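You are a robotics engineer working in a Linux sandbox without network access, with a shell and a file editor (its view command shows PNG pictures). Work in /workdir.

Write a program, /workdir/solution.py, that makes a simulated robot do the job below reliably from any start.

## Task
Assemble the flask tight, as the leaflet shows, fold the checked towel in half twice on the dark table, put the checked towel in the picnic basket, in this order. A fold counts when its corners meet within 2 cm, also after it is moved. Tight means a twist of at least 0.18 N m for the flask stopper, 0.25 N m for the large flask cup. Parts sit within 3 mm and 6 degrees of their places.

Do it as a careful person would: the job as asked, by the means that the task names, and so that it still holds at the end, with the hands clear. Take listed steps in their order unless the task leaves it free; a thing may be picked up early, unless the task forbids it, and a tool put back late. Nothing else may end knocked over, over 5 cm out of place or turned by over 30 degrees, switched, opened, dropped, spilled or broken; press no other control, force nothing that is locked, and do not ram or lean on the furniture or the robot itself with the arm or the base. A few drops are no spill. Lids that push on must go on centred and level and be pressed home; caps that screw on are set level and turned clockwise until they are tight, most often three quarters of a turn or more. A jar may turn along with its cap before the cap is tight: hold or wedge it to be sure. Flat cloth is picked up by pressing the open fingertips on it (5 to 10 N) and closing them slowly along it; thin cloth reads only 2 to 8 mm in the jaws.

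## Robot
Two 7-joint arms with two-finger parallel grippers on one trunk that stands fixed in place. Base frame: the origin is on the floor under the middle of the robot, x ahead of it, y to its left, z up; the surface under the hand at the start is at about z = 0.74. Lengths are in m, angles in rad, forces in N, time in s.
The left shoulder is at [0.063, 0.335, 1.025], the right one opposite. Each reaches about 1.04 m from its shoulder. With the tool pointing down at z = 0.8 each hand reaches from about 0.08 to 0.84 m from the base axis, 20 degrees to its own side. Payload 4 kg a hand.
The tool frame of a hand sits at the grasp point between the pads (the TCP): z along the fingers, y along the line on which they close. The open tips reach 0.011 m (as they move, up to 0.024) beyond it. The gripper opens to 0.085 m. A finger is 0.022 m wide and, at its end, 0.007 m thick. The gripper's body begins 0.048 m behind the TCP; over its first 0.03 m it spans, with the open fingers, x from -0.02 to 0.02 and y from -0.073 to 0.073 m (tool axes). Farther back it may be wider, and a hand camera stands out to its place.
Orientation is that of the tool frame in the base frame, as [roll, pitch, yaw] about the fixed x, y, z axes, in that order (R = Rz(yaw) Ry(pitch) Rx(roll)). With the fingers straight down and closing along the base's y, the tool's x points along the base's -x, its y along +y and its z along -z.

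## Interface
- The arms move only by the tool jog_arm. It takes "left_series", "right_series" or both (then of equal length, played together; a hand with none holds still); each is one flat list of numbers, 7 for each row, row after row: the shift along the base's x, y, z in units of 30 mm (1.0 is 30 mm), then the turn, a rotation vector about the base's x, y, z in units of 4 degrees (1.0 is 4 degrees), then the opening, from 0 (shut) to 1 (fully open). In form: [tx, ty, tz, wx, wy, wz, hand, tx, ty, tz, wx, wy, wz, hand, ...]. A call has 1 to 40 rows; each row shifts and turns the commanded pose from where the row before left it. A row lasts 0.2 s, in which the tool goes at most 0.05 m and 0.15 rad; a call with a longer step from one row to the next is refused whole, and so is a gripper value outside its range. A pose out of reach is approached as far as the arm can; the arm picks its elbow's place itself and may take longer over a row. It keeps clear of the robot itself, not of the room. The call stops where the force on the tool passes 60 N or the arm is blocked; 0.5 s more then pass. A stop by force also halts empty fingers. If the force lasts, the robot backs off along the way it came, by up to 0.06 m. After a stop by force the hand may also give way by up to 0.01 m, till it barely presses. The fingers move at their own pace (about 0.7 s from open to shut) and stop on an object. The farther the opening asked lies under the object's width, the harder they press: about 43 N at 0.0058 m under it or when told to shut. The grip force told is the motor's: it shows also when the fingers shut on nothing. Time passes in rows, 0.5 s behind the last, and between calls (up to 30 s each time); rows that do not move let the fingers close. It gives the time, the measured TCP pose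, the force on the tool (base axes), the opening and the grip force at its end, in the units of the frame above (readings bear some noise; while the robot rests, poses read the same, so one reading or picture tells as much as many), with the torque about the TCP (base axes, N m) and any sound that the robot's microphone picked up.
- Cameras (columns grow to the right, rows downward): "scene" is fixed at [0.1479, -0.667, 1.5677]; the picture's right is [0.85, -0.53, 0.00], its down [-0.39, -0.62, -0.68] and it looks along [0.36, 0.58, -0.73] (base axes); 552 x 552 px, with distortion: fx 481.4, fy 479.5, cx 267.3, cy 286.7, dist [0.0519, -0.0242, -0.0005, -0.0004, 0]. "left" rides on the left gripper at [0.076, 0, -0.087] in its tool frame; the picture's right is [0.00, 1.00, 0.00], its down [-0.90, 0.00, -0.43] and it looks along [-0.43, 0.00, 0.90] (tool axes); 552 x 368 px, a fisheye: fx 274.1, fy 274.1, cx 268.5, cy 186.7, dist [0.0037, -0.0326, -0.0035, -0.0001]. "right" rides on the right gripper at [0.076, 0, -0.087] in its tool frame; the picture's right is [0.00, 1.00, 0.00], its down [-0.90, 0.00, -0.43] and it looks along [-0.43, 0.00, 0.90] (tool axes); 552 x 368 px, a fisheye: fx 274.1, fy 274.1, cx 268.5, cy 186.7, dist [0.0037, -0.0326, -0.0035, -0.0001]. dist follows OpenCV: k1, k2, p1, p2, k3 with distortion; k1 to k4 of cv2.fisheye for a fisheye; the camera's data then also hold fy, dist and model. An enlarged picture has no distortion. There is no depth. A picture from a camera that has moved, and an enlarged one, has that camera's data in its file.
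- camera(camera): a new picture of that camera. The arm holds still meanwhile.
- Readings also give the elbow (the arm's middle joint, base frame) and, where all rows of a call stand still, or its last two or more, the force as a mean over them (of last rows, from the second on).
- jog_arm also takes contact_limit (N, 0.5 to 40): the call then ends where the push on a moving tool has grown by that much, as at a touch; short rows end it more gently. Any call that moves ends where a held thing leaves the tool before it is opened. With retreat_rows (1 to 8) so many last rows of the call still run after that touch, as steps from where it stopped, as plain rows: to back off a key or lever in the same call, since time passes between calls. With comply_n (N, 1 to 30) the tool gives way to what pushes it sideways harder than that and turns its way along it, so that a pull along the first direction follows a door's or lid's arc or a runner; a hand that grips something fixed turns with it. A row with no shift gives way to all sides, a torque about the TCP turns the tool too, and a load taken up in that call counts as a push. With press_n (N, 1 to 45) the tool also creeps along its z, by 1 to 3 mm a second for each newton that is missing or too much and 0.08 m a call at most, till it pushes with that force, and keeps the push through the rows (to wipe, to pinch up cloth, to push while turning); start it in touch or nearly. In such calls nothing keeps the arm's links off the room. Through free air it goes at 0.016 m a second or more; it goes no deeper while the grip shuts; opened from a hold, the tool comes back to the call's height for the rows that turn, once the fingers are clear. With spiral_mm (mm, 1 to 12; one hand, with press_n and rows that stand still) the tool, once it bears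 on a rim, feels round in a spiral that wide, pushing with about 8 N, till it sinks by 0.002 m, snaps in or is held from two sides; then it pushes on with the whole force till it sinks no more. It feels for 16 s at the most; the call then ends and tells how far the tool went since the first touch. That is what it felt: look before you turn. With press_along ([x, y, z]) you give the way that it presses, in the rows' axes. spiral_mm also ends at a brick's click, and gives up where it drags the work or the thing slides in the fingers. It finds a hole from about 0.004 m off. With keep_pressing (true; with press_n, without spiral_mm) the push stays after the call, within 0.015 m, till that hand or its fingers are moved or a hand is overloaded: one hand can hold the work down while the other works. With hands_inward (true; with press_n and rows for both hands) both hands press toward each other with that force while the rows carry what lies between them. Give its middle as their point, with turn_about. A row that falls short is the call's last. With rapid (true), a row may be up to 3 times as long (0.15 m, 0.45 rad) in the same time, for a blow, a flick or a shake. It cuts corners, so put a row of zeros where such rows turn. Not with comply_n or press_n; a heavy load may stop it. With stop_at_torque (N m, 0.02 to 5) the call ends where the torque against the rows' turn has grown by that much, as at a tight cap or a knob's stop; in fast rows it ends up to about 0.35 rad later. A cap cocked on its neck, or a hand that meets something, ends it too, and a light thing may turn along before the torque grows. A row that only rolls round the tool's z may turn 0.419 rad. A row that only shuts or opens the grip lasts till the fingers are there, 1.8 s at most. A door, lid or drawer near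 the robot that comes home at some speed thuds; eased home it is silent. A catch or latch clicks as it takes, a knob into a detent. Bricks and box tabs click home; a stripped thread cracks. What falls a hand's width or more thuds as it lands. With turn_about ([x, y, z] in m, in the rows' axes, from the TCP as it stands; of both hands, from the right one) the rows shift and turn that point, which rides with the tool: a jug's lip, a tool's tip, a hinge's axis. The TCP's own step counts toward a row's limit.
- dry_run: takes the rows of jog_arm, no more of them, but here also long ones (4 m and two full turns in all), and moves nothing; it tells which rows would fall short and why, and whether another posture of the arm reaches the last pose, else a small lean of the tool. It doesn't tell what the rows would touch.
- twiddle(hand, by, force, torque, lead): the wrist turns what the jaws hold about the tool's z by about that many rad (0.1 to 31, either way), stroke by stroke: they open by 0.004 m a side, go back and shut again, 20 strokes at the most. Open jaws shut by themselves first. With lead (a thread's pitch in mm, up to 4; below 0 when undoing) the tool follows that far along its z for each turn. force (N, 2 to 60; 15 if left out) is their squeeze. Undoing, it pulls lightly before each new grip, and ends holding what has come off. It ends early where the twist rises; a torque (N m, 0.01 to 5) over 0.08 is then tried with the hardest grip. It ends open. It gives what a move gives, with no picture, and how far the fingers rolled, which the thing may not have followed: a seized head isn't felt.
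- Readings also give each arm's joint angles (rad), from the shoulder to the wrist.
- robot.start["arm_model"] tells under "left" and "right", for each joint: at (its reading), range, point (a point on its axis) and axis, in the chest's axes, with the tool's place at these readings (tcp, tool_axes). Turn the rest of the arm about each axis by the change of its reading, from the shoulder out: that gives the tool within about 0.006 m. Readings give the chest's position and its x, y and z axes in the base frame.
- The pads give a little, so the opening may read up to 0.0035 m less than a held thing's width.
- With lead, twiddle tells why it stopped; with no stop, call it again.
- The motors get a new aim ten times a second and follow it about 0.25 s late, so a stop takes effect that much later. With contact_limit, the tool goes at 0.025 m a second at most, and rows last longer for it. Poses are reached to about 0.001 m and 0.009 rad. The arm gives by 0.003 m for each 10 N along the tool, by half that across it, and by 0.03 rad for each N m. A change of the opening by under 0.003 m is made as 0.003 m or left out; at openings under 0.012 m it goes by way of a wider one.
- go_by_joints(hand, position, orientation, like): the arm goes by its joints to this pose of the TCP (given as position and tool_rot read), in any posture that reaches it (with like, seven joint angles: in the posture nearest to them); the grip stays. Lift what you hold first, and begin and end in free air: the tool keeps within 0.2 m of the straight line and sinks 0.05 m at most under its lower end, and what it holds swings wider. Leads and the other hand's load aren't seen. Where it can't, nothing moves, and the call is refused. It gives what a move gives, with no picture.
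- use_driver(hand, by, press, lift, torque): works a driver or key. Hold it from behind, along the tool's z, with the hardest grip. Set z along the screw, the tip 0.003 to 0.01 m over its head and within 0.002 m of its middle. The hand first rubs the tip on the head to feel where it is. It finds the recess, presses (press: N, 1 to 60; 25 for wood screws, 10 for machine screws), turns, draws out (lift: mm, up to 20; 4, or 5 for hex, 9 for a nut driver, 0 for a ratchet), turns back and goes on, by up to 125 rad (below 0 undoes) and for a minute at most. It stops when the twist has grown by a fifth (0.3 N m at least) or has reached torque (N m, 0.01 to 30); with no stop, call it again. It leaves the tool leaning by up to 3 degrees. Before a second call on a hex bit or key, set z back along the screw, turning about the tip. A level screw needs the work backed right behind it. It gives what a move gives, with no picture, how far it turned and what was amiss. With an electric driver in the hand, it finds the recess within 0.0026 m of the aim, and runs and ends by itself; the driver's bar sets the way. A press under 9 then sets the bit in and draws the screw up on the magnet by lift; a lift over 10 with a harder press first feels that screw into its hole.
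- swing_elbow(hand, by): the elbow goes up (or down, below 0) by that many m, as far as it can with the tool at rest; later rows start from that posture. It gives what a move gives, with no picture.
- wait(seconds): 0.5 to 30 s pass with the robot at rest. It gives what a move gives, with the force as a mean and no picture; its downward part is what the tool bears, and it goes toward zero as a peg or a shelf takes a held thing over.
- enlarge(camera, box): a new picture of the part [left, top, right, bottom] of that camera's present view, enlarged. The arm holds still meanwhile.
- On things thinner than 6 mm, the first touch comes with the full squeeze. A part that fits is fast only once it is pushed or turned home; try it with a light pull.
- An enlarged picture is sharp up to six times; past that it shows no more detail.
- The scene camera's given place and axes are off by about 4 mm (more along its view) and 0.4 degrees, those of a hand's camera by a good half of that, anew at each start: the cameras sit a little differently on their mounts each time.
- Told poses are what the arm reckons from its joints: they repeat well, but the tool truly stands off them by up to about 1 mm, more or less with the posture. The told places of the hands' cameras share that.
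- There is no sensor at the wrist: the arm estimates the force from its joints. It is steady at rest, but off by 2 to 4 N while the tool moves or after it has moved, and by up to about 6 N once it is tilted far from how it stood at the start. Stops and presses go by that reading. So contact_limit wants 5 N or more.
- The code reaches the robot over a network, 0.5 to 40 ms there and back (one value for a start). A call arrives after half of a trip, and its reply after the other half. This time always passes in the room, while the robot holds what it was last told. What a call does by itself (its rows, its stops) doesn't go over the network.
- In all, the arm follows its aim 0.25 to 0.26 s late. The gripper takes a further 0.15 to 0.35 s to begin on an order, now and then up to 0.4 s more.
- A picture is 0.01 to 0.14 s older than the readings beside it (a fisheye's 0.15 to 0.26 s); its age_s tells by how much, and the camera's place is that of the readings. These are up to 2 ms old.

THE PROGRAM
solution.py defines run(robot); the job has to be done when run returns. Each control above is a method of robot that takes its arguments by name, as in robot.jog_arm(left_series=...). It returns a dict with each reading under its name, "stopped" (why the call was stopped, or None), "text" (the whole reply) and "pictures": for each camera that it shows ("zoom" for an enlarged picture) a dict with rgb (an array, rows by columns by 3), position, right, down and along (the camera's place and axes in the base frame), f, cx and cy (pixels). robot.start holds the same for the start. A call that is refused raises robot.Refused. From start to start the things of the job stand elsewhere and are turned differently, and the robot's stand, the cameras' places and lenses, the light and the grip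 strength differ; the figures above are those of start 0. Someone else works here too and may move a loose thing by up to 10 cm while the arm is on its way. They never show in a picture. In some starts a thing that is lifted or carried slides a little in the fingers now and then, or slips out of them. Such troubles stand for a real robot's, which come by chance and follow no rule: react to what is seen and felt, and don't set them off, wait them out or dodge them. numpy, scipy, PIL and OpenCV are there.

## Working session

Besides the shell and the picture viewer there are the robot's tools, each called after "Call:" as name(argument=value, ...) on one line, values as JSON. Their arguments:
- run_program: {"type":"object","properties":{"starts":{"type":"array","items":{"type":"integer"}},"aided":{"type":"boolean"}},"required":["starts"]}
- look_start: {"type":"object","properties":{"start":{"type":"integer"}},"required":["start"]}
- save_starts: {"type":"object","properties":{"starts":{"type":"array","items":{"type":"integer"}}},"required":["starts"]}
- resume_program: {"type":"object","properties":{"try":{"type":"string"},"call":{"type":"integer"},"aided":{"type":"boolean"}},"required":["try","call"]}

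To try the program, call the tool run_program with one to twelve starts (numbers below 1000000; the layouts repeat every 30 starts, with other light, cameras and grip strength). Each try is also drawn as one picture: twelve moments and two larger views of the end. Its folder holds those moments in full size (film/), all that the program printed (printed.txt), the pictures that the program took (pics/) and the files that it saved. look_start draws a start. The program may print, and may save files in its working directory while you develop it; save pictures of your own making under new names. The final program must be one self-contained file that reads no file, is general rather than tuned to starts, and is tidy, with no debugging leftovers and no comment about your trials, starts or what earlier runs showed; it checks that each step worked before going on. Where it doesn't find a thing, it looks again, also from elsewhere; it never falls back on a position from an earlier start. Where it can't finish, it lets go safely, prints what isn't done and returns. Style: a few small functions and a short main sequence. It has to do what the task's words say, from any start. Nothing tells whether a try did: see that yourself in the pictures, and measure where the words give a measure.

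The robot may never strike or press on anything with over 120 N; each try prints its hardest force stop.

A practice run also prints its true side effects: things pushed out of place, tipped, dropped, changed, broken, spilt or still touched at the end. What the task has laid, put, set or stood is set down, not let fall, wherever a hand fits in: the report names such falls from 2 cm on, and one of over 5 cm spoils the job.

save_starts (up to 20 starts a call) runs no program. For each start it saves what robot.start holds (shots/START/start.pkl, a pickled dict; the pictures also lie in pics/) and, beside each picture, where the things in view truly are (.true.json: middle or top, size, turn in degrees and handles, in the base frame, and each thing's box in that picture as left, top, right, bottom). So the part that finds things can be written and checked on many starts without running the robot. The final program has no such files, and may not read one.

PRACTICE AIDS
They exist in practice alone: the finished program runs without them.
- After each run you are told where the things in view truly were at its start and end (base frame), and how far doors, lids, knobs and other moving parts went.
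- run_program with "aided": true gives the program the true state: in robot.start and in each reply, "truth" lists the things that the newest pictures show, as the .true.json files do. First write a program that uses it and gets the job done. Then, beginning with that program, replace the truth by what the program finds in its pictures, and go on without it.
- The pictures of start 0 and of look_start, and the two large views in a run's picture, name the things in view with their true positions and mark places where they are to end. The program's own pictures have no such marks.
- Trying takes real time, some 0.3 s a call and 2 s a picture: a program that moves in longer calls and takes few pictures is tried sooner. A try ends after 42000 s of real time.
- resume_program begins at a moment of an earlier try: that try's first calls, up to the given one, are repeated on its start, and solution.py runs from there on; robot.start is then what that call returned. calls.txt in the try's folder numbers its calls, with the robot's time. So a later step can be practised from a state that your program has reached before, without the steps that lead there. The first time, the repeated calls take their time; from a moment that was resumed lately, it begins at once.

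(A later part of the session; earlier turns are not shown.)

```bash
cd /workdir && cat src/f_towel.py src/g_main.py
```

```text
# ---------------------------------------------------------------- spreading, folding and packing the towel

DEPTH = 0.061                               # how far inside its hems a stack is scooped


def spans(outline):
    """The towel's width at three distances from its near edge, and its depth at three places."""
    ahead, left, centre = outline.ahead, outline.left, outline.centre
    hem = outline.edge(centre, -ahead)
    return (np.array([outline.chord(hem + depth * ahead, left) for depth in (0.04, 0.13, 0.21)]),
            np.array([outline.chord(centre + out * outline.size[1] * left, ahead) for out in (-0.42, 0, 0.42)]))


def lies_flat(outline):
    """Whether the towel lies open with clean near corners; the far hem may be turned back."""
    widths, depths = spans(outline)
    log("    widths", np.round(widths, 3), "depths", np.round(depths, 3), [round(1000 * outline.corner_gap(side)) for side in (1, -1)])
    return (np.all(np.abs(widths - LONG) < 0.012) and np.all((depths > 0.255) & (depths < SHORT + 0.012))
            and all(outline.corner_gap(side) < 0.011 for side in (1, -1)))


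def lies_narrow(outline):
    """Whether the towel lies as it would with a short hem turned over."""
    widths, depths = spans(outline)
    return 0.345 < widths.min() < LONG - 0.012 and np.ptp(widths) < 0.05 and depths.min() > 0.22


def hem_poses(arms, table, outline, first, second):
    """Poses in which the hands pinch the towel at two vertices, the left one's first; None if they can't.
    Jaws that close across a hem crease it, so they close along whatever may be a short hem if they can."""
    axis, inward = ABREAST + wrap(bearing(second - first) - ABREAST), outline.inward(first, second)
    places = [outline.inside(vertex + 0.006 * inward, 0.015) for vertex in (first, second)]
    across, along = (axis, axis + np.pi), (axis + np.pi / 2,) * 2
    for yaws, pitch in ((across if length(second - first) > SHORT + 0.035 else along, 0), (across, 0.35)):
        poses = {arm: stance(arm, table, at(xy, 0), yaw, pitch) for arm, xy, yaw in zip(arms, places, yaws)}
        if (all(pose is not None and length(pose[1][1:]) < 0.55 for pose in poses.values())
                and length(places[1] - places[0]) > 0.18 and arms_gap(poses) > 0.17):
            return poses
    return None


def best_poses(arms, table, outline, luck):
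    """Poses for both hands at the ends of a long hem, or what comes nearest to that; None if there are none."""
    def merit(first, second):
        aslant = abs(wrap(bearing(second - first) - ABREAST))
        return outline.hem_likeness(first, second) - 2 * (first[0] + second[0]) - 0.1 * aslant + luck()

    pairs = [(first, second) for first in outline.vertices for second in outline.vertices
             if length(first - second) > 0.2 and first[1] - second[1] > -0.2 * length(first - second)]
    pairs.sort(key=lambda pair: -merit(*pair))
    return next(filter(None, (hem_poses(arms, table, outline, *pair) for pair in pairs[:12])), None)


def spread_once(arms, table, zone, outline, luck):
    """Lay the towel out anew with both hands or, if it is too small a heap for that, pinch it with one."""
    poses = best_poses(arms, table, outline, luck)
    if poses is None:
        tip = max(outline.vertices, key=lambda vertex: outline.corner_likeness(vertex) + luck())
        xy = outline.inside(tip, 0.02)
        arm, other = sorted(arms, key=lambda arm: length(xy - arm.shoulder[:2]))
        rest(other, table)
        poses = {arm: stance(arm, table, at(xy, 0), bearing(xy - arm.shoulder[:2]))}
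    mark([pose[0] for pose in poses.values() if pose])
    approach(poses)
    pinch(poses)
    if len(poses) == 2:
        carrier = Carrier(arms, table)
        carrier.stretch(zone)
        carrier.lay(zone.y, SHORT, zone.far - 0.035)
        release(arms)


def shed(arms, table, zone):
    """If a hand still holds the towel, lay it out with that hand; end with both hands open."""
    keeper = holding(arms)[-1:]
    release([arm for arm in arms if arm not in keeper and arm.width == 0], BITE)
    for arm in keeper:
        trail(arm, arms[arms[0] is arm], table, zone)


def stroke(arm, table, anchor, outward, side, widths, tilts):
    """Press down and work the jaws so that the inner finger stays at the anchor and the other slides.
    Returns False, with nothing moved, if the arm doesn't get there."""
    poses = []
    for width, tilt in zip(widths, tilts):
        attitude = np.array([wrap(bearing(outward) + side * np.pi / 2), 0, side * tilt])
        inner_tip = tool_axes(attitude) @ [0, -side * width / 2, tip_reach(width)]
        poses.append((at(anchor, 0.01) - inner_tip, attitude))
    if not all(arm.reaches(*pose, 0.003) for pose in poses) or hand_room(table, poses[:1] + poses[-1:], max(widths)) < 0:
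        return False
    if length(arm.aim - poses[0][0]) > 0.15:
        approach({arm: poses[0]})
    arm.width = widths[0]
    follow({arm: [(poses[0][0] + height * UP, poses[0][1]) for height in (0.04, 0.015, 0)]}, pause=2)
    rows = arm.rows(poses[:1] * 5 + poses + poses[-1:] * 2, [widths[0]] * 5 + [*widths] + [widths[-1]] * 2)
    arm.call("jog_arm", **{f"{arm.side}_series": rows}, press_n=6, press_along=[0, 0, -1])
    arm.width = widths[-1]
    arm.resync()
    st([arm], "stroked")
    return True


def smooth(arms, table, outline):
    """Stroke both ends of the towel outward, which opens out a hem that is turned over on top."""
    widths = np.linspace(0.013, JAWS, 13)
    for arm, outward in zip(arms, (outline.left, -outline.left)):
        hem = outline.edge(outline.centre + 0.13 * outward, -outline.ahead)
        for inner in (hem + depth * outline.ahead for depth in (0.19, 0.11, 0.025)):
            anchor = outline.edge(inner, outward) - (LONG - outline.chord(inner, outward) + 0.028) * outward
            if stroke(arm, table, anchor, outward, arm.winding, widths, 0 * widths):
                lift([arm], 0.04)


def spread_out(arms, table, zone):
    """Lay the towel out again and again till it lies flat; returns its outline then."""
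    dice, smoothed = np.random.default_rng(0), False
    for done in range(16):
        try:
            outline = see_towel(arms, table, zone)
            if lies_flat(outline):
                return outline
            smoothed = lies_narrow(outline) and not smoothed
            if smoothed:
                smooth(arms, table, outline)
            else:
                spread_once(arms, table, zone, outline, lambda: 0.03 * done * dice.normal())
        except Mishap as mishap:
            print(f"{mishap}; trying again")
            log("MISHAP", mishap)
        shed(arms, table, zone)
    raise Failure("the towel would not lie flat")


def fold_lengthwise(arms, table, zone, outline):
    """Pinch both ends of the long middle line, so that the halves hang together, and lay them down."""
    poses = {}
    for arm, side in zip(arms, (outline.left, -outline.left)):
        middle = outline.edge(outline.centre + 0.17 * side, -outline.ahead) + SHORT / 2 * outline.ahead
        poses[arm] = stance(arm, table, at(outline.edge(middle, side) - 0.014 * side, 0), bearing(-side))
    approach(poses)
    pinch(poses, 0.041)
    carrier = Carrier(arms, table)
    carrier.carry([(carrier.middle, SHORT / 2 + 0.01, carrier.axis)])
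    carrier.lay(zone.y, SHORT / 2, np.clip(0.56, table.front + 0.215, zone.far - 0.07), 0.012)
    release(arms)


def scoop(arm, table, edge, outward, layers, side):
    """Take a stack by its hems: one finger stays just over it, the other slides along the table and pushes them up."""
    widths = np.append(np.arange(DEPTH + 0.012, 0.002, -0.004), 0)
    tilts = np.arcsin((0.0011 * layers + 0.0006) / (np.maximum(widths, 0.002 * layers) + 0.007))
    if not stroke(arm, table, edge - DEPTH * outward, outward, side, widths, tilts):
        raise Mishap("the towel is out of reach")
    return wrap(bearing(outward) + side * np.pi / 2)


def fold_across(arms, table, zone, outline):
    """Raise the strip's short middle line from its far end, clamp the sloping ridge near the hems, and lift it level."""
    def on_ridge(arm, rise, slope, short=0.0):
        along, depth, pitch = holds[arm]
        attitude = np.array([yaw, pitch + slope, 0])
        crest = at(hems, rise) + along * np.append(np.cos(slope) * ahead, np.sin(slope))
        return crest + (depth - short - tip_reach(0)) * tool_axes(attitude)[:, 2], attitude

    far, near = arms
    ahead, yaw = outline.ahead, bearing(outline.ahead)
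    middle = np.mean([outline.edge(outline.centre + 0.04 * ahead, end) for end in (outline.left, -outline.left)], 0)
    fold, hems = outline.edge(middle, ahead) - 0.017 * ahead, outline.edge(middle, -ahead)
    holds = {far: (length(fold - hems), 0.02, -0.37), near: (0.04, 0.015, 0.15)}
    poses = {far: stance(far, table, at(fold, 0), yaw, -0.22), near: on_ridge(near, 0, 0.55, 0.07)}
    poses[near] = poses[near][0] - np.append(0.03 * ahead, 0), poses[near][1]
    approach(poses)
    pinch({far: poses[far]}, 0.046, 0.003)
    follow({far: [on_ridge(far, 0.002, slope) for slope in (0.3, 0.42, 0.55)]}, step=0.015)
    squeeze(far)
    near.width = 0.06
    follow({near: [on_ridge(near, 0.002, 0.55, short) for short in (0.055, 0)]}, step=0.02, pause=1)
    peek(near, "astride", r=0.07)
    near.grip(0)
    squeeze(near)
    st(arms, "clamped")
    follow({arm: [on_ridge(arm, rise, slope) for rise, slope in ((0.035, 0.35), (0.1, 0.12), (LONG / 2 + 0.025, 0.12))]
            for arm in arms}, step=0.02)
    carrier = Carrier(arms, table)
    carrier.pitches = [arm.attitude[1] for arm in arms]
    carrier.carry([(carrier.middle, LONG / 2 + 0.01, axis) for axis in (carrier.axis, ABREAST)], step=0.025, pause=2)
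    rel(arms, "turned"); peek_scene(near, "turned", at(carrier.middle, 0.12), 0.17); log("    ", [np.round(1000 * (tips_of(a) - TABLE * UP)) for a in arms])
    carrier.lay(zone.y, LONG / 2, table.front + 0.235, 0.006)
    release(arms)


def basket_way(arm, table, basket):
    """Poses that draw the hanging towel over the basket's near rim and along its floor."""
    centre, angle = basket
    return [stance(arm, table, at(centre + along * heading(angle), height), angle - np.pi / 2, 0, -roll)
            for along, height, roll in ((-0.175, 0.27, 0), (-0.175, 0.2, 0), (-0.12, 0.18, 0), (-0.03, 0.11, 0.1),
                                        (0.025, 0.05, 0.3), (0.05, 0.02, 0.4))]


def pack(arms, table, outline, basket):
    """Take the folded towel by the middle of its open end and lay it in the basket."""
    left, right = arms
    rest(left, table)
    yaw = scoop(right, table, outline.edge(outline.centre, -outline.ahead), -outline.ahead, 4, -1)
    tips = tips_of(right)[:2]
    follow({right: [stance(right, table, at(tips + back * outline.ahead, height), yaw)
                    for back, height in ((0.005, 0.04), (0.06, 0.14), (0.13, 0.21), (0.13, 0.27))]}, pause=2)
    rel([right], "lifted"); peek_scene(right, "lifted", tips_of(right) - 0.1 * UP, 0.17)
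    way = basket_way(right, table, basket)
    follow({right: way[:2]}, pause=2)
    follow({right: way[2:]}, step=0.02)
    gaps(right); peek_scene(right, "laid", at(basket[0], 0), 0.2)
    release([right], 0.03)


# ---------------------------------------------------------------- the job

def basket_cells(table, basket, outset=0.0):
    centre, angle = basket
    along, across = np.moveaxis((table.grid.xy - centre) @ np.transpose([heading(angle), heading(angle + np.pi / 2)]), -1, 0)
    return (np.abs(along) < BASKET[0] / 2 + outset) & (np.abs(across) < BASKET[1] / 2 + outset)


def towel_zone(table, basket):
    """The stretch between the basket and the things on the left; the towel is struck from the clutter."""
    x, y = np.moveaxis(table.grid.xy, -1, 0)
    table.set_clutter(table.clutter & (y > basket[0][1] + 0.6) | basket_cells(table, basket))
    left = y[table.clutter & ~table.tall & (y > basket[0][1] + 0.6) & (x < table.front + 0.33)].min(initial=9)
    middle = max(basket[0][1] + 0.385, min(0, left - 0.3))
    return Zone(min(table.front + 0.367, x[table.tall & (np.abs(y - middle) < 0.3)].min(initial=9) - 0.004), middle)


def park_flask(arms, table, zone):
    """Stand the flask well away from the zone, unless it is there already."""
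    def distance(xy):
        return np.hypot(np.maximum(xy[..., 0] - zone.far, 0), np.maximum(xy[..., 1] - zone.y - 0.25, 0)).clip(0, 0.22)

    flask = table.things[FLASK.name]
    if flask.tilt != 0 or distance(flask.xy) < 0.22:
        spots = table.spots(FLASK.name, flask.xy, 0)
        spots = spots[spots[:, 1] > zone.y]
        move(arms, table, FLASK.name, spots[np.argsort(-distance(spots), kind="stable")])


def prepare_towel_work(arms, flask):
    """Survey the table anew and make room on it; returns (table, zone, basket)."""
    for _ in range(3):
        views = survey(arms)
        table, basket = Table(views), find_basket(views)
        pickle.dump(views, open("survey2.pkl", "wb"))
        if basket:
            table.parts[FLASK.name], table.things[FLASK.name] = flask.part, flask
            table.wipe(flask.xy, FLASK.radius)
            zone = towel_zone(table, basket)
            log("zone", zone, table.front, table.back, basket, "true", true_table(V["layout"])[1], LAYOUTS[V["layout"]]["table"], LAYOUTS[V["layout"]]["basket"])
            for arm in arms:
                rest(arm, table)
            persist(arms, table, park_flask, zone)
            log("parked", table.things[FLASK.name].xy, arms[0].readings["clock"])
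            for arm in arms:
                rest(arm, table)
            return table, zone, basket
    raise Failure("the basket is nowhere to be seen")


def do_job(arms, done):
    get_ready(arms)
    views = survey(arms)
    pickle.dump(views, open("survey.pkl", "wb"))
    table = Table(views)
    assemble(arms, table, views)
    done()
    for arm in arms:
        rest(arm, table)
    table, zone, basket = prepare_towel_work(arms, table.things[FLASK.name])
    outline = spread_out(arms, table, zone)
    fold_lengthwise(arms, table, zone, outline)
    outline = see_towel(arms, table, zone); gaps(arms[0])
    fold_across(arms, table, zone, outline)
    outline = see_towel(arms, table, zone); gaps(arms[0])
    done()
    table.set_clutter(table.clutter & ~basket_cells(table, basket, 0.01))
    pack(arms, table, outline, basket)
    rest(arms[1], table)
    gaps(arms[0]); peek_scene(arms[0], "end", at(basket[0], 0), 0.2)
    done()


def run(robot):
    readings = dict(robot.start)
    arms = Arm(robot, "left", readings), Arm(robot, "right", readings)
    to_do = ["assemble the flask", "fold the towel twice", "put the towel in the basket"]
    begin(arms)
    try:
        do_job(arms, lambda: to_do.pop(0))
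    except (Failure, robot.Refused) as failure:
        print(f"Not done: {', '.join(to_do)} ({failure}).")
        log("FAILED", failure); show(arms[0], "end"); show(arms[1], "end")
```

```bash
cd /workdir && cat dev/x28.py dev/cloth.py dev/x16.py dev/dbg.py; cat runs/071_start44/log.txt; ls runs/071_start44
```

```text
def signed(a,tag):
    c=np.round((scene(a,tag)-TABLE*UP)*1000).astype(int); d=c[:,None]-c; log('  ==',tag,'gap',int(length(d).max()),(c-[1000*V['front'],c[:,1].mean(),0]).round().astype(int).tolist()); return c/1000
def finger_pose(tip, attitude, width, side):
    return tip - tool_axes(attitude) @ [0, side * width / 2, tip_reach(width)], np.array(attitude, float)
def run(robot):
    arms,s,table,zone=resumed(robot); L,R=arms; V['front']=front=table.front; signed(L,'start')
    b=LAYOUTS[s]['basket']; centre,angle=np.array(b[:2]),np.radians(b[2]+90)
    o=see_towel(arms,table,zone); rest(R,table)
    far=o.edge(o.centre,o.ahead); a=bearing(o.ahead); L.width=JAWS
    P=lambda xy,a,h:(at(xy,h+0.005)-tip_reach(JAWS)*tool_axes([a,0.5,0])[:,2],np.array([a,0.5,0]))
    follow({L:[P(far+0.035*o.ahead,a,0.08),P(far+0.035*o.ahead,a,0.002)]})
    xy=far+0.014*o.ahead; follow({L:[P(xy,a,0.002)]},step=0.008)
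    xy=xy-[0.045,0]; follow({L:[P(xy,0,0.002)]},step=0.008); signed(L,'ruck')
    x0=scene(L)[:,0].min()-front; moved=0
    for goal in (0.01,-0.015,-0.022,-0.029):
        xy=xy-[x0-goal,0]; x0=goal; follow({L:[P(xy,0,0.002)]},step=0.008,pause=1); c=signed(L,'push %d'%(1000*goal))
    peek_scene(L,'pushed',at((front+0.08,o.centre[1]),0),0.17)
    follow({L:[P(xy+[0.025,0],0,0.004),P(xy+[0.03,0],0,0.12)]}); rest(L,table); c=signed(L,'free')
    y=c[:,1].mean()+0.05; roll=0.7; att=[np.pi/2,0,-roll]; w=R.width=0.072
    way=[finger_pose(at((front-out,y),h),att,w,-1) for out,h in ((0.05,0.1),(0.045,0.0),(0.035,-0.034),(0.005,-0.036),(0.006,-0.025),(0.01,-0.01),(0.008,0.003))]
    follow({R:way[:1]}); follow({R:way[1:4]},step=0.012,pause=1); peek(R,'below',at((front,y),0),0.06)
    follow({R:way[4:]},step=0.01,pause=1); peek(R,'under',at((front,y),0),0.06); peek_scene(R,'under',at((front,y),0),0.09)
    widths=[0.06,0.05,0.04,0.03,0.02,0.012,0.006,0,0]
    poses=[finger_pose(at((front-0.008,y),0.004),att,max(w,0.004),-1) for w in widths]
    R.call('jog_arm',right_series=R.rows(poses,widths)); R.width=0; R.aim,R.attitude=poses[-1]
    R.grip(0); squeeze(R); st([R],'clamped'); peek(R,'clamped',r=0.06); signed(R,'clamped')
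    tips=tips_of(R)[:2]; B=0.26
    follow({R:[stance(R,table,at(tips+d*heading(B),h),np.pi/2+t*B,-t*B,-r*roll) for d,h,t,r in ((0.005,0.04,0,0.9),(0.05,0.14,0.5,0.4),(0.11,0.22,1,0),(0.11,0.28,1,0))]},pause=2)
    signed(R,'lifted'); peek_scene(R,'lifted',tips_of(R)-0.11*UP,0.17)
    end=centre+0.07*heading(angle)+0.025*heading(angle+np.pi/2); go=heading(angle+B)
    way=[stance(R,table,at(end-d*go,h),angle-np.pi/2+t*B,-t*B,r) for d,h,t,r in ((0.26,0.28,1,0),(0.26,0.22,1,0),(0.2,0.19,1,0),(0.1,0.12,0.7,-0.1),(0.04,0.06,0.3,-0.3),(0,0.02,0,-0.45))]
    follow({R:way[:2]},pause=2); peek_scene(R,'rim',tips_of(R)-0.1*UP,0.17)
    follow({R:way[2:4]},step=0.02); peek_scene(R,'comb',at(centre,0.03),0.2)
    follow({R:way[4:]},step=0.02); signed(R,'laid'); peek_scene(R,'laid',at(centre,0.03),0.2)
    release([R],0.03)
    R.go(at(centre+[-0.05,0.0],0.25),(angle,0.2,0),pause=2); peek(R,'end',at(centre,0.01),0.16); signed(R,'end')

import time as _t, pickle
T0=_t.time()
def tw(a,tag=''):
    t=tru(a,'checked towel')
    if t is None: log(tag,'no truth'); return None
    c=np.array(t['own_corners']); log(tag,'t',a.readings['clock'],'real',round(_t.time()-T0),str(np.round((c-[0,0,TABLE])*1000).astype(int).tolist()).replace(' ',''),'open',t['lies_open'],{k:v for k,v in t.items() if k not in('centre','own_corners','lies_open','top_z')} or ''); return c
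def scene(a,tag=''):
    a.call('camera',camera='scene'); return tw(a,tag)
def arms_of(robot):
    R=dict(robot.start); return Arm(robot,'left',R),Arm(robot,'right',R)
def which(a):
    a.call('camera',camera='scene'); b=tru(a,'picnic basket')['top']
    return min(LAYOUTS,key=lambda s:length(np.array(LAYOUTS[s]['basket'][:2])-b[:2]))
def true_table(s):
    Y=LAYOUTS[s]; cx,cy=Y['table']; t=Table.__new__(Table); t.grid=g=Grid((0.1,-1.1),(1.05,0.95),0.005); x,y=np.moveaxis(g.xy,-1,0)
    t.front,t.back=cx-0.26,cx+0.25; t.top=(abs(x-cx)<0.26)&(abs(y-cy)<1); t.parts={p.name:p for p in (FLASK,*PARTS)}
    t.tall=(x>Y['leaf'][0]-0.0725)&(abs(y-Y['leaf'][1])<0.21)|(x>cx+0.08)&(y>cy+0.2)
    b=Y['basket']; t.clutter=t.tall|(y>cy+0.11)
    t.to_tall,t.to_clutter=t.distances(t.tall),t.distances(t.clutter); t.things={}
    depth=Y['leaf'][0]-0.0725-t.front
    zone=Zone(t.front+min(depth,0.367),float(np.clip(0,b[1]+0.125+0.26,cy+0.11-0.3)))
    return t,zone
def prelude(arms):
    """set the loose parts down along the back of the table, by their true places"""
    s=which(arms[0]); Y=LAYOUTS[s]; cx,cy=Y['table']; table,zone=true_table(s); log('layout',s,Y['table'],zone)
    play({a:a.line([0.42,a.aim[1],1.15]) for a in arms})
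    for a in arms: a.swing(*rest_pose(a))
    byname={p.name:p for p in (FLASK,*PARTS)}; gone=set()
    def update():
        for n,p in byname.items():
            t=tru(arms[0],n)
            if t and n not in gone: table.things[n]=Thing(np.array(t['centre'][:2]),p)
    for n,xy in Y['parts'].items(): table.things[n]=Thing(np.array(xy),byname[n])
    arms[0].call('camera',camera='scene'); update()
    global locate
    def locate(arm,table,name):
        arm.picture(); update(); return table.things[name]
    inside=lambda xy:(xy[...,0]<table.front+0.38)&(xy[...,1]<zone.y+0.4)
    for k in range(14):
        todo=[n for n,t in table.things.items() if inside(t.xy)]
        if not todo: break
        n=min(todo,key=lambda n:-table.things[n].xy[1]-0.3*(n==FLASK.name))
        xy=table.grid.xy[::2,::2].reshape(-1,2); xy=xy[~inside(xy)&(table.grid.lookup(table.to_clutter,xy)>0.03)&(xy[:,0]<table.back-0.03)&(xy[:,0]>table.front+0.03)&(table.apart(xy,[n])>0.068)]
        xy=xy[np.argsort(-xy[:,0]-0.3*xy[:,1])]
        try: move(arms,table,n,xy)
        except Failure as f:
            log('prelude',f)
            for a in arms:
                if a.load: a.go(at([table.front-0.06,a.aim[1]],0.2),(0,0,0)); let_go(a)
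            if not isinstance(f,Mishap): table.things.pop(n,None); gone.add(n)
            else: arms[0].picture(); update()
    for a in arms: rest(a,table)
    log('prelude done',arms[0].readings['clock'],round(_t.time()-T0),{n:t.xy for n,t in table.things.items()})
    return s,table,zone
PK=[]
def keep(v,tag,c=None):
    im=np.ascontiguousarray(v['rgb'][...,::-1]); s=300/max(im.shape[:2]); im=cv2.resize(im,None,fx=s,fy=s,interpolation=cv2.INTER_AREA); o=np.zeros((300,300,3),np.uint8); o[:im.shape[0],:im.shape[1]]=im
    if c is not None:
        for k,q in enumerate(project(v,c)*s):
            if np.all(np.abs(q)<1000): cv2.circle(o,(int(q[0]),int(q[1])),4,(255,0,0),1); cv2.putText(o,str(k),(int(q[0])+5,int(q[1])),0,0.45,(255,0,0),1)
    cv2.putText(o,tag,(3,14),0,0.5,(0,255,0),1); PK.append(o)
    t=PK+[o*0]*(-len(PK)%4); cv2.imwrite('peek.png',np.vstack([np.hstack(t[i:i+4]) for i in range(0,len(t),4)]))
def corners(a):
    t=tru(a,'checked towel'); return None if t is None else np.array(t['own_corners'])
def peek(a,tag,p=None,r=0.045):
    v=a.close_up(tips_of(a) if p is None else p,r); keep(v,tag+' '+a.side[0],corners(a))
def peek_scene(a,tag,p,r=0.3):
    cam=a.call('camera',camera='scene')['pictures']['scene']; c=corners(a); q=project(cam,p); w=r*cam['f']/length(p-cam['position'])
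    v=a.call('enlarge',camera='scene',box=[int(x) for x in np.clip([q[0]-w,q[1]-w,q[0]+w,q[1]+w],0,552)])['pictures']['zoom']; keep(v,tag,c)

V={}; N=[0]
def rel(arms,tag): return scene(list(arms)[0],'   '+tag)
def st(arms,tag): log('   ',tag,*[f"{a.side[0]} {1000*a.opening:.1f}/{float(a.read('finger_force')):.0f}" for a in arms])
def draw(views,o,c=None):
    g=o.grid; P=g.level(0.003); im=np.where((g.xy[...,1]>o.centre[1])[...,None],sample(views[0],P),sample(views[1],P))[...,::-1].astype(np.uint8)
    im[o.mask&~morph(o.mask,cv2.MORPH_ERODE,1)]=(0,255,0); im=im[::-1,::-1].copy(); px=lambda p:tuple(int(v) for v in (np.array(g.shape)-1-(p[:2]-g.low)/g.pitch)[::-1])
    for p in o.vertices: cv2.circle(im,px(p),2,(0,0,255),-1)
    for k,p in enumerate([] if c is None else c): cv2.circle(im,px(p),3,(255,0,0),1); cv2.putText(im,str(k),(px(p)[0]+5,px(p)[1]),0,0.4,(255,0,0),1)
    m=int(np.clip(px(o.centre)[0],150,im.shape[1]-150)); V['grid']=g,m; return im[20:240,m-150:m+150].copy()
def record(arms,views,table,zone,o):
    c=corners(arms[1]); tw(arms[1],'SIGHT %d size %s area %.3f miss %s'%(N[0],np.round(o.size*1000),o.area/LONG/SHORT,[round(1000*o.corner_gap(b)) for b in (1,-1)]))
    pickle.dump((views,c,V.get('layout'),tuple(zone)),open('sight%d.pkl'%N[0],'wb')); cv2.imwrite('sight%d.png'%N[0],draw(views,o,c)); N[0]+=1
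def mark(points):
    f='sight%d.png'%(N[0]-1); im=cv2.imread(f); g,m=V['grid']
    for p in points:
        q=(np.array(g.shape)-1-(p[:2]-g.low)/g.pitch)[::-1]-[m-150,20]; cv2.drawMarker(im,(int(q[0]),int(q[1])),(255,0,255),cv2.MARKER_TILTED_CROSS,8,2)
    cv2.imwrite(f,im)
def resumed(robot):
    arms=arms_of(robot); s=which(arms[0]); table,zone=true_table(s); V['layout']=s; return arms,s,table,zone
def gaps(a):
    c=scene(a,'RESULT'); d=c[:,None]-c; log('   max gap xy %.0f xyz %.0f'%(1000*length(d[...,:2]).max(),1000*length(d).max()),'pairs',[round(1000*length(c[i]-c[j])) for i,j in((0,3),(1,2),(0,1),(3,2))])

def begin(arms):
    V['layout']=s=which(arms[0]) if 'truth' in arms[0].readings else 0; log('layout',s,LAYOUTS[s]['table'])
def miss(arm,name,xy,first=False):
    if first: return np.round(1000*(xy[:2]-LAYOUTS[V['layout']]['parts'][name])).astype(int)
    t=tru(arm,name); return None if t is None else (np.round(1000*(xy[:2]-t['centre'][:2]),1),t.get('tilt'))
def run(robot):
    arms=L,R=arms_of(robot); s,table,zone=prelude(arms); V['layout']=s; b=LAYOUTS[s]['basket']
    try:
        o=spread_out(arms,table,zone)
        fold_lengthwise(arms,table,zone,o); o=see_towel(arms,table,zone); gaps(L); peek_scene(L,'f1',at(o.centre,0),0.25)
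        fold_across(arms,table,zone,o); o=see_towel(arms,table,zone); gaps(L); peek_scene(L,'f2',at(o.centre,0),0.15)
        pack(arms,table,o,(np.array(b[:2]),np.radians(b[2]+90))); rest(R,table); gaps(L); peek_scene(L,'end',at(b[:2],0),0.2)
    except Failure as f: log('FAILED',f)


import json, time
np.set_printoptions(precision=4, suppress=True, linewidth=200)
def log(*a):
    with open('log.txt','a') as f: print(*[round(float(v),4) if isinstance(v,(float,np.floating)) else v for v in a],file=f)
def show(a,tag):
    L=a.readings; h=a.side
    log(f'  {tag} {h[0]} t',L['clock'],np.round(a.position,4),np.round(a.attitude,2),'F',L[h+'_ft_force'],'T',L[h+'_ft_torque'],'op',L[h+'_opening'],L[h+'_finger_force'])
    for l in L['text'].split('\n'):
        if not l.startswith(('clock','left_','right_','chest','left joints','right joints')): log('      >',l[:200])
def tru(a,n):
    for t in a.readings.get('truth',[]):
        if t['name']==n: return {k:v for k,v in t.items() if k not in('name','size','box','corners')}
_call=Arm.call
def _logged(self,control,**k):
    r=_call(self,control,**k)
    if control in('jog_arm','go_by_joints') and (r['stopped'] or 'out of reach' in r['text']) and 'contact_limit' not in k:
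        log('   !!',r['clock'],[l[:130] for l in r['text'].split('\n') if not l.startswith(('clock','left_','right_','chest','left joints','right joints'))][-1:],*([[r[h+k] for k in('_elbow','_position','_joint angles')] for h in('left','right')] if 'blocked' in r['text'] else []))
    return r
Arm.call=_logged
start t 411.0 real 2 [[386,-118,11],[394,-118,1],[390,-117,2],[382,-115,2]] open 0.26 
  == start gap 12 [[66, -1, 11], [74, -1, 1], [70, 0, 2], [62, 2, 2]]
SIGHT 0 size [219. 159.] area 0.250 miss [3, 4] t 415.7 real 8 [[386,-118,11],[394,-118,1],[390,-117,2],[382,-115,2]] open 0.26 
ruck t 425.5 real 23 [[355,-113,11],[364,-114,1],[359,-112,2],[352,-110,2]] open 0.25 
  == ruck gap 13 [[35, -1, 11], [44, -2, 1], [39, 0, 2], [32, 2, 2]]
 t 425.5 real 24 [[355,-113,11],[364,-114,1],[359,-112,2],[352,-110,2]] open 0.25 
push 10 t 426.9 real 29 [[331,-109,11],[340,-110,1],[335,-108,2],[328,-106,2]] open 0.25 
  == push 10 gap 13 [[11, -1, 11], [20, -2, 1], [15, 0, 2], [8, 2, 2]]
push -15 t 428.5 real 36 [[304,-106,10],[314,-107,0],[309,-105,1],[302,-103,0]] open 0.25 
  == push -15 gap 14 [[-16, -1, 10], [-6, -2, 0], [-11, 0, 1], [-18, 2, 0]]
push -22 t 429.4 real 41 [[295,-104,3],[306,-105,-3],[302,-104,-4],[296,-102,-7]] open 0.24 
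  == push -22 gap 12 [[-25, 0, 3], [-14, -1, -3], [-18, 0, -4], [-24, 2, -7]]
push -29 t 430.4 real 45 [[288,-102,-8],[301,-103,-11],[297,-102,-13],[294,-100,-18]] open 0.24 
  == push -29 gap 13 [[-32, 0, -8], [-19, -1, -11], [-23, 0, -13], [-26, 2, -18]]
free t 439.9 real 56 [[288,-102,-8],[301,-103,-11],[297,-102,-13],[294,-100,-18]] open 0.24 
  == free gap 13 [[-32, 0, -8], [-19, -1, -11], [-23, 0, -13], [-26, 2, -18]]
    clamped r 10.4/26
clamped t 454.7 real 96 [[286,-95,39],[291,-94,17],[288,-97,22],[282,-90,22]] open 0.24 
  == clamped gap 22 [[-34, -1, 39], [-29, 0, 17], [-32, -3, 22], [-38, 4, 22]]
lifted t 458.7 real 117 [[433,-46,337],[434,-60,303],[436,-53,322],[418,-51,323]] open 0.07 
  == lifted gap 36 [[113, 6, 337], [114, -8, 303], [116, 0, 322], [98, 2, 323]]
laid t 470.2 real 198 [[575,-310,69],[574,-303,29],[572,-305,49],[590,-311,45]] open 0.23 
  == laid gap 40 [[255, -3, 69], [254, 4, 29], [252, 2, 49], [270, -4, 45]]
end t 477.2 real 221 [[616,-300,13],[610,-304,6],[615,-302,7],[621,-306,7]] open 0.25 
  == end gap 11 [[296, 3, 13], [290, -1, 6], [295, 1, 7], [301, -3, 7]]
calls.txt
film
film.png
log.txt
peek.png
pics
printed.txt
sight0.pkl
sight0.png
solution.py
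```

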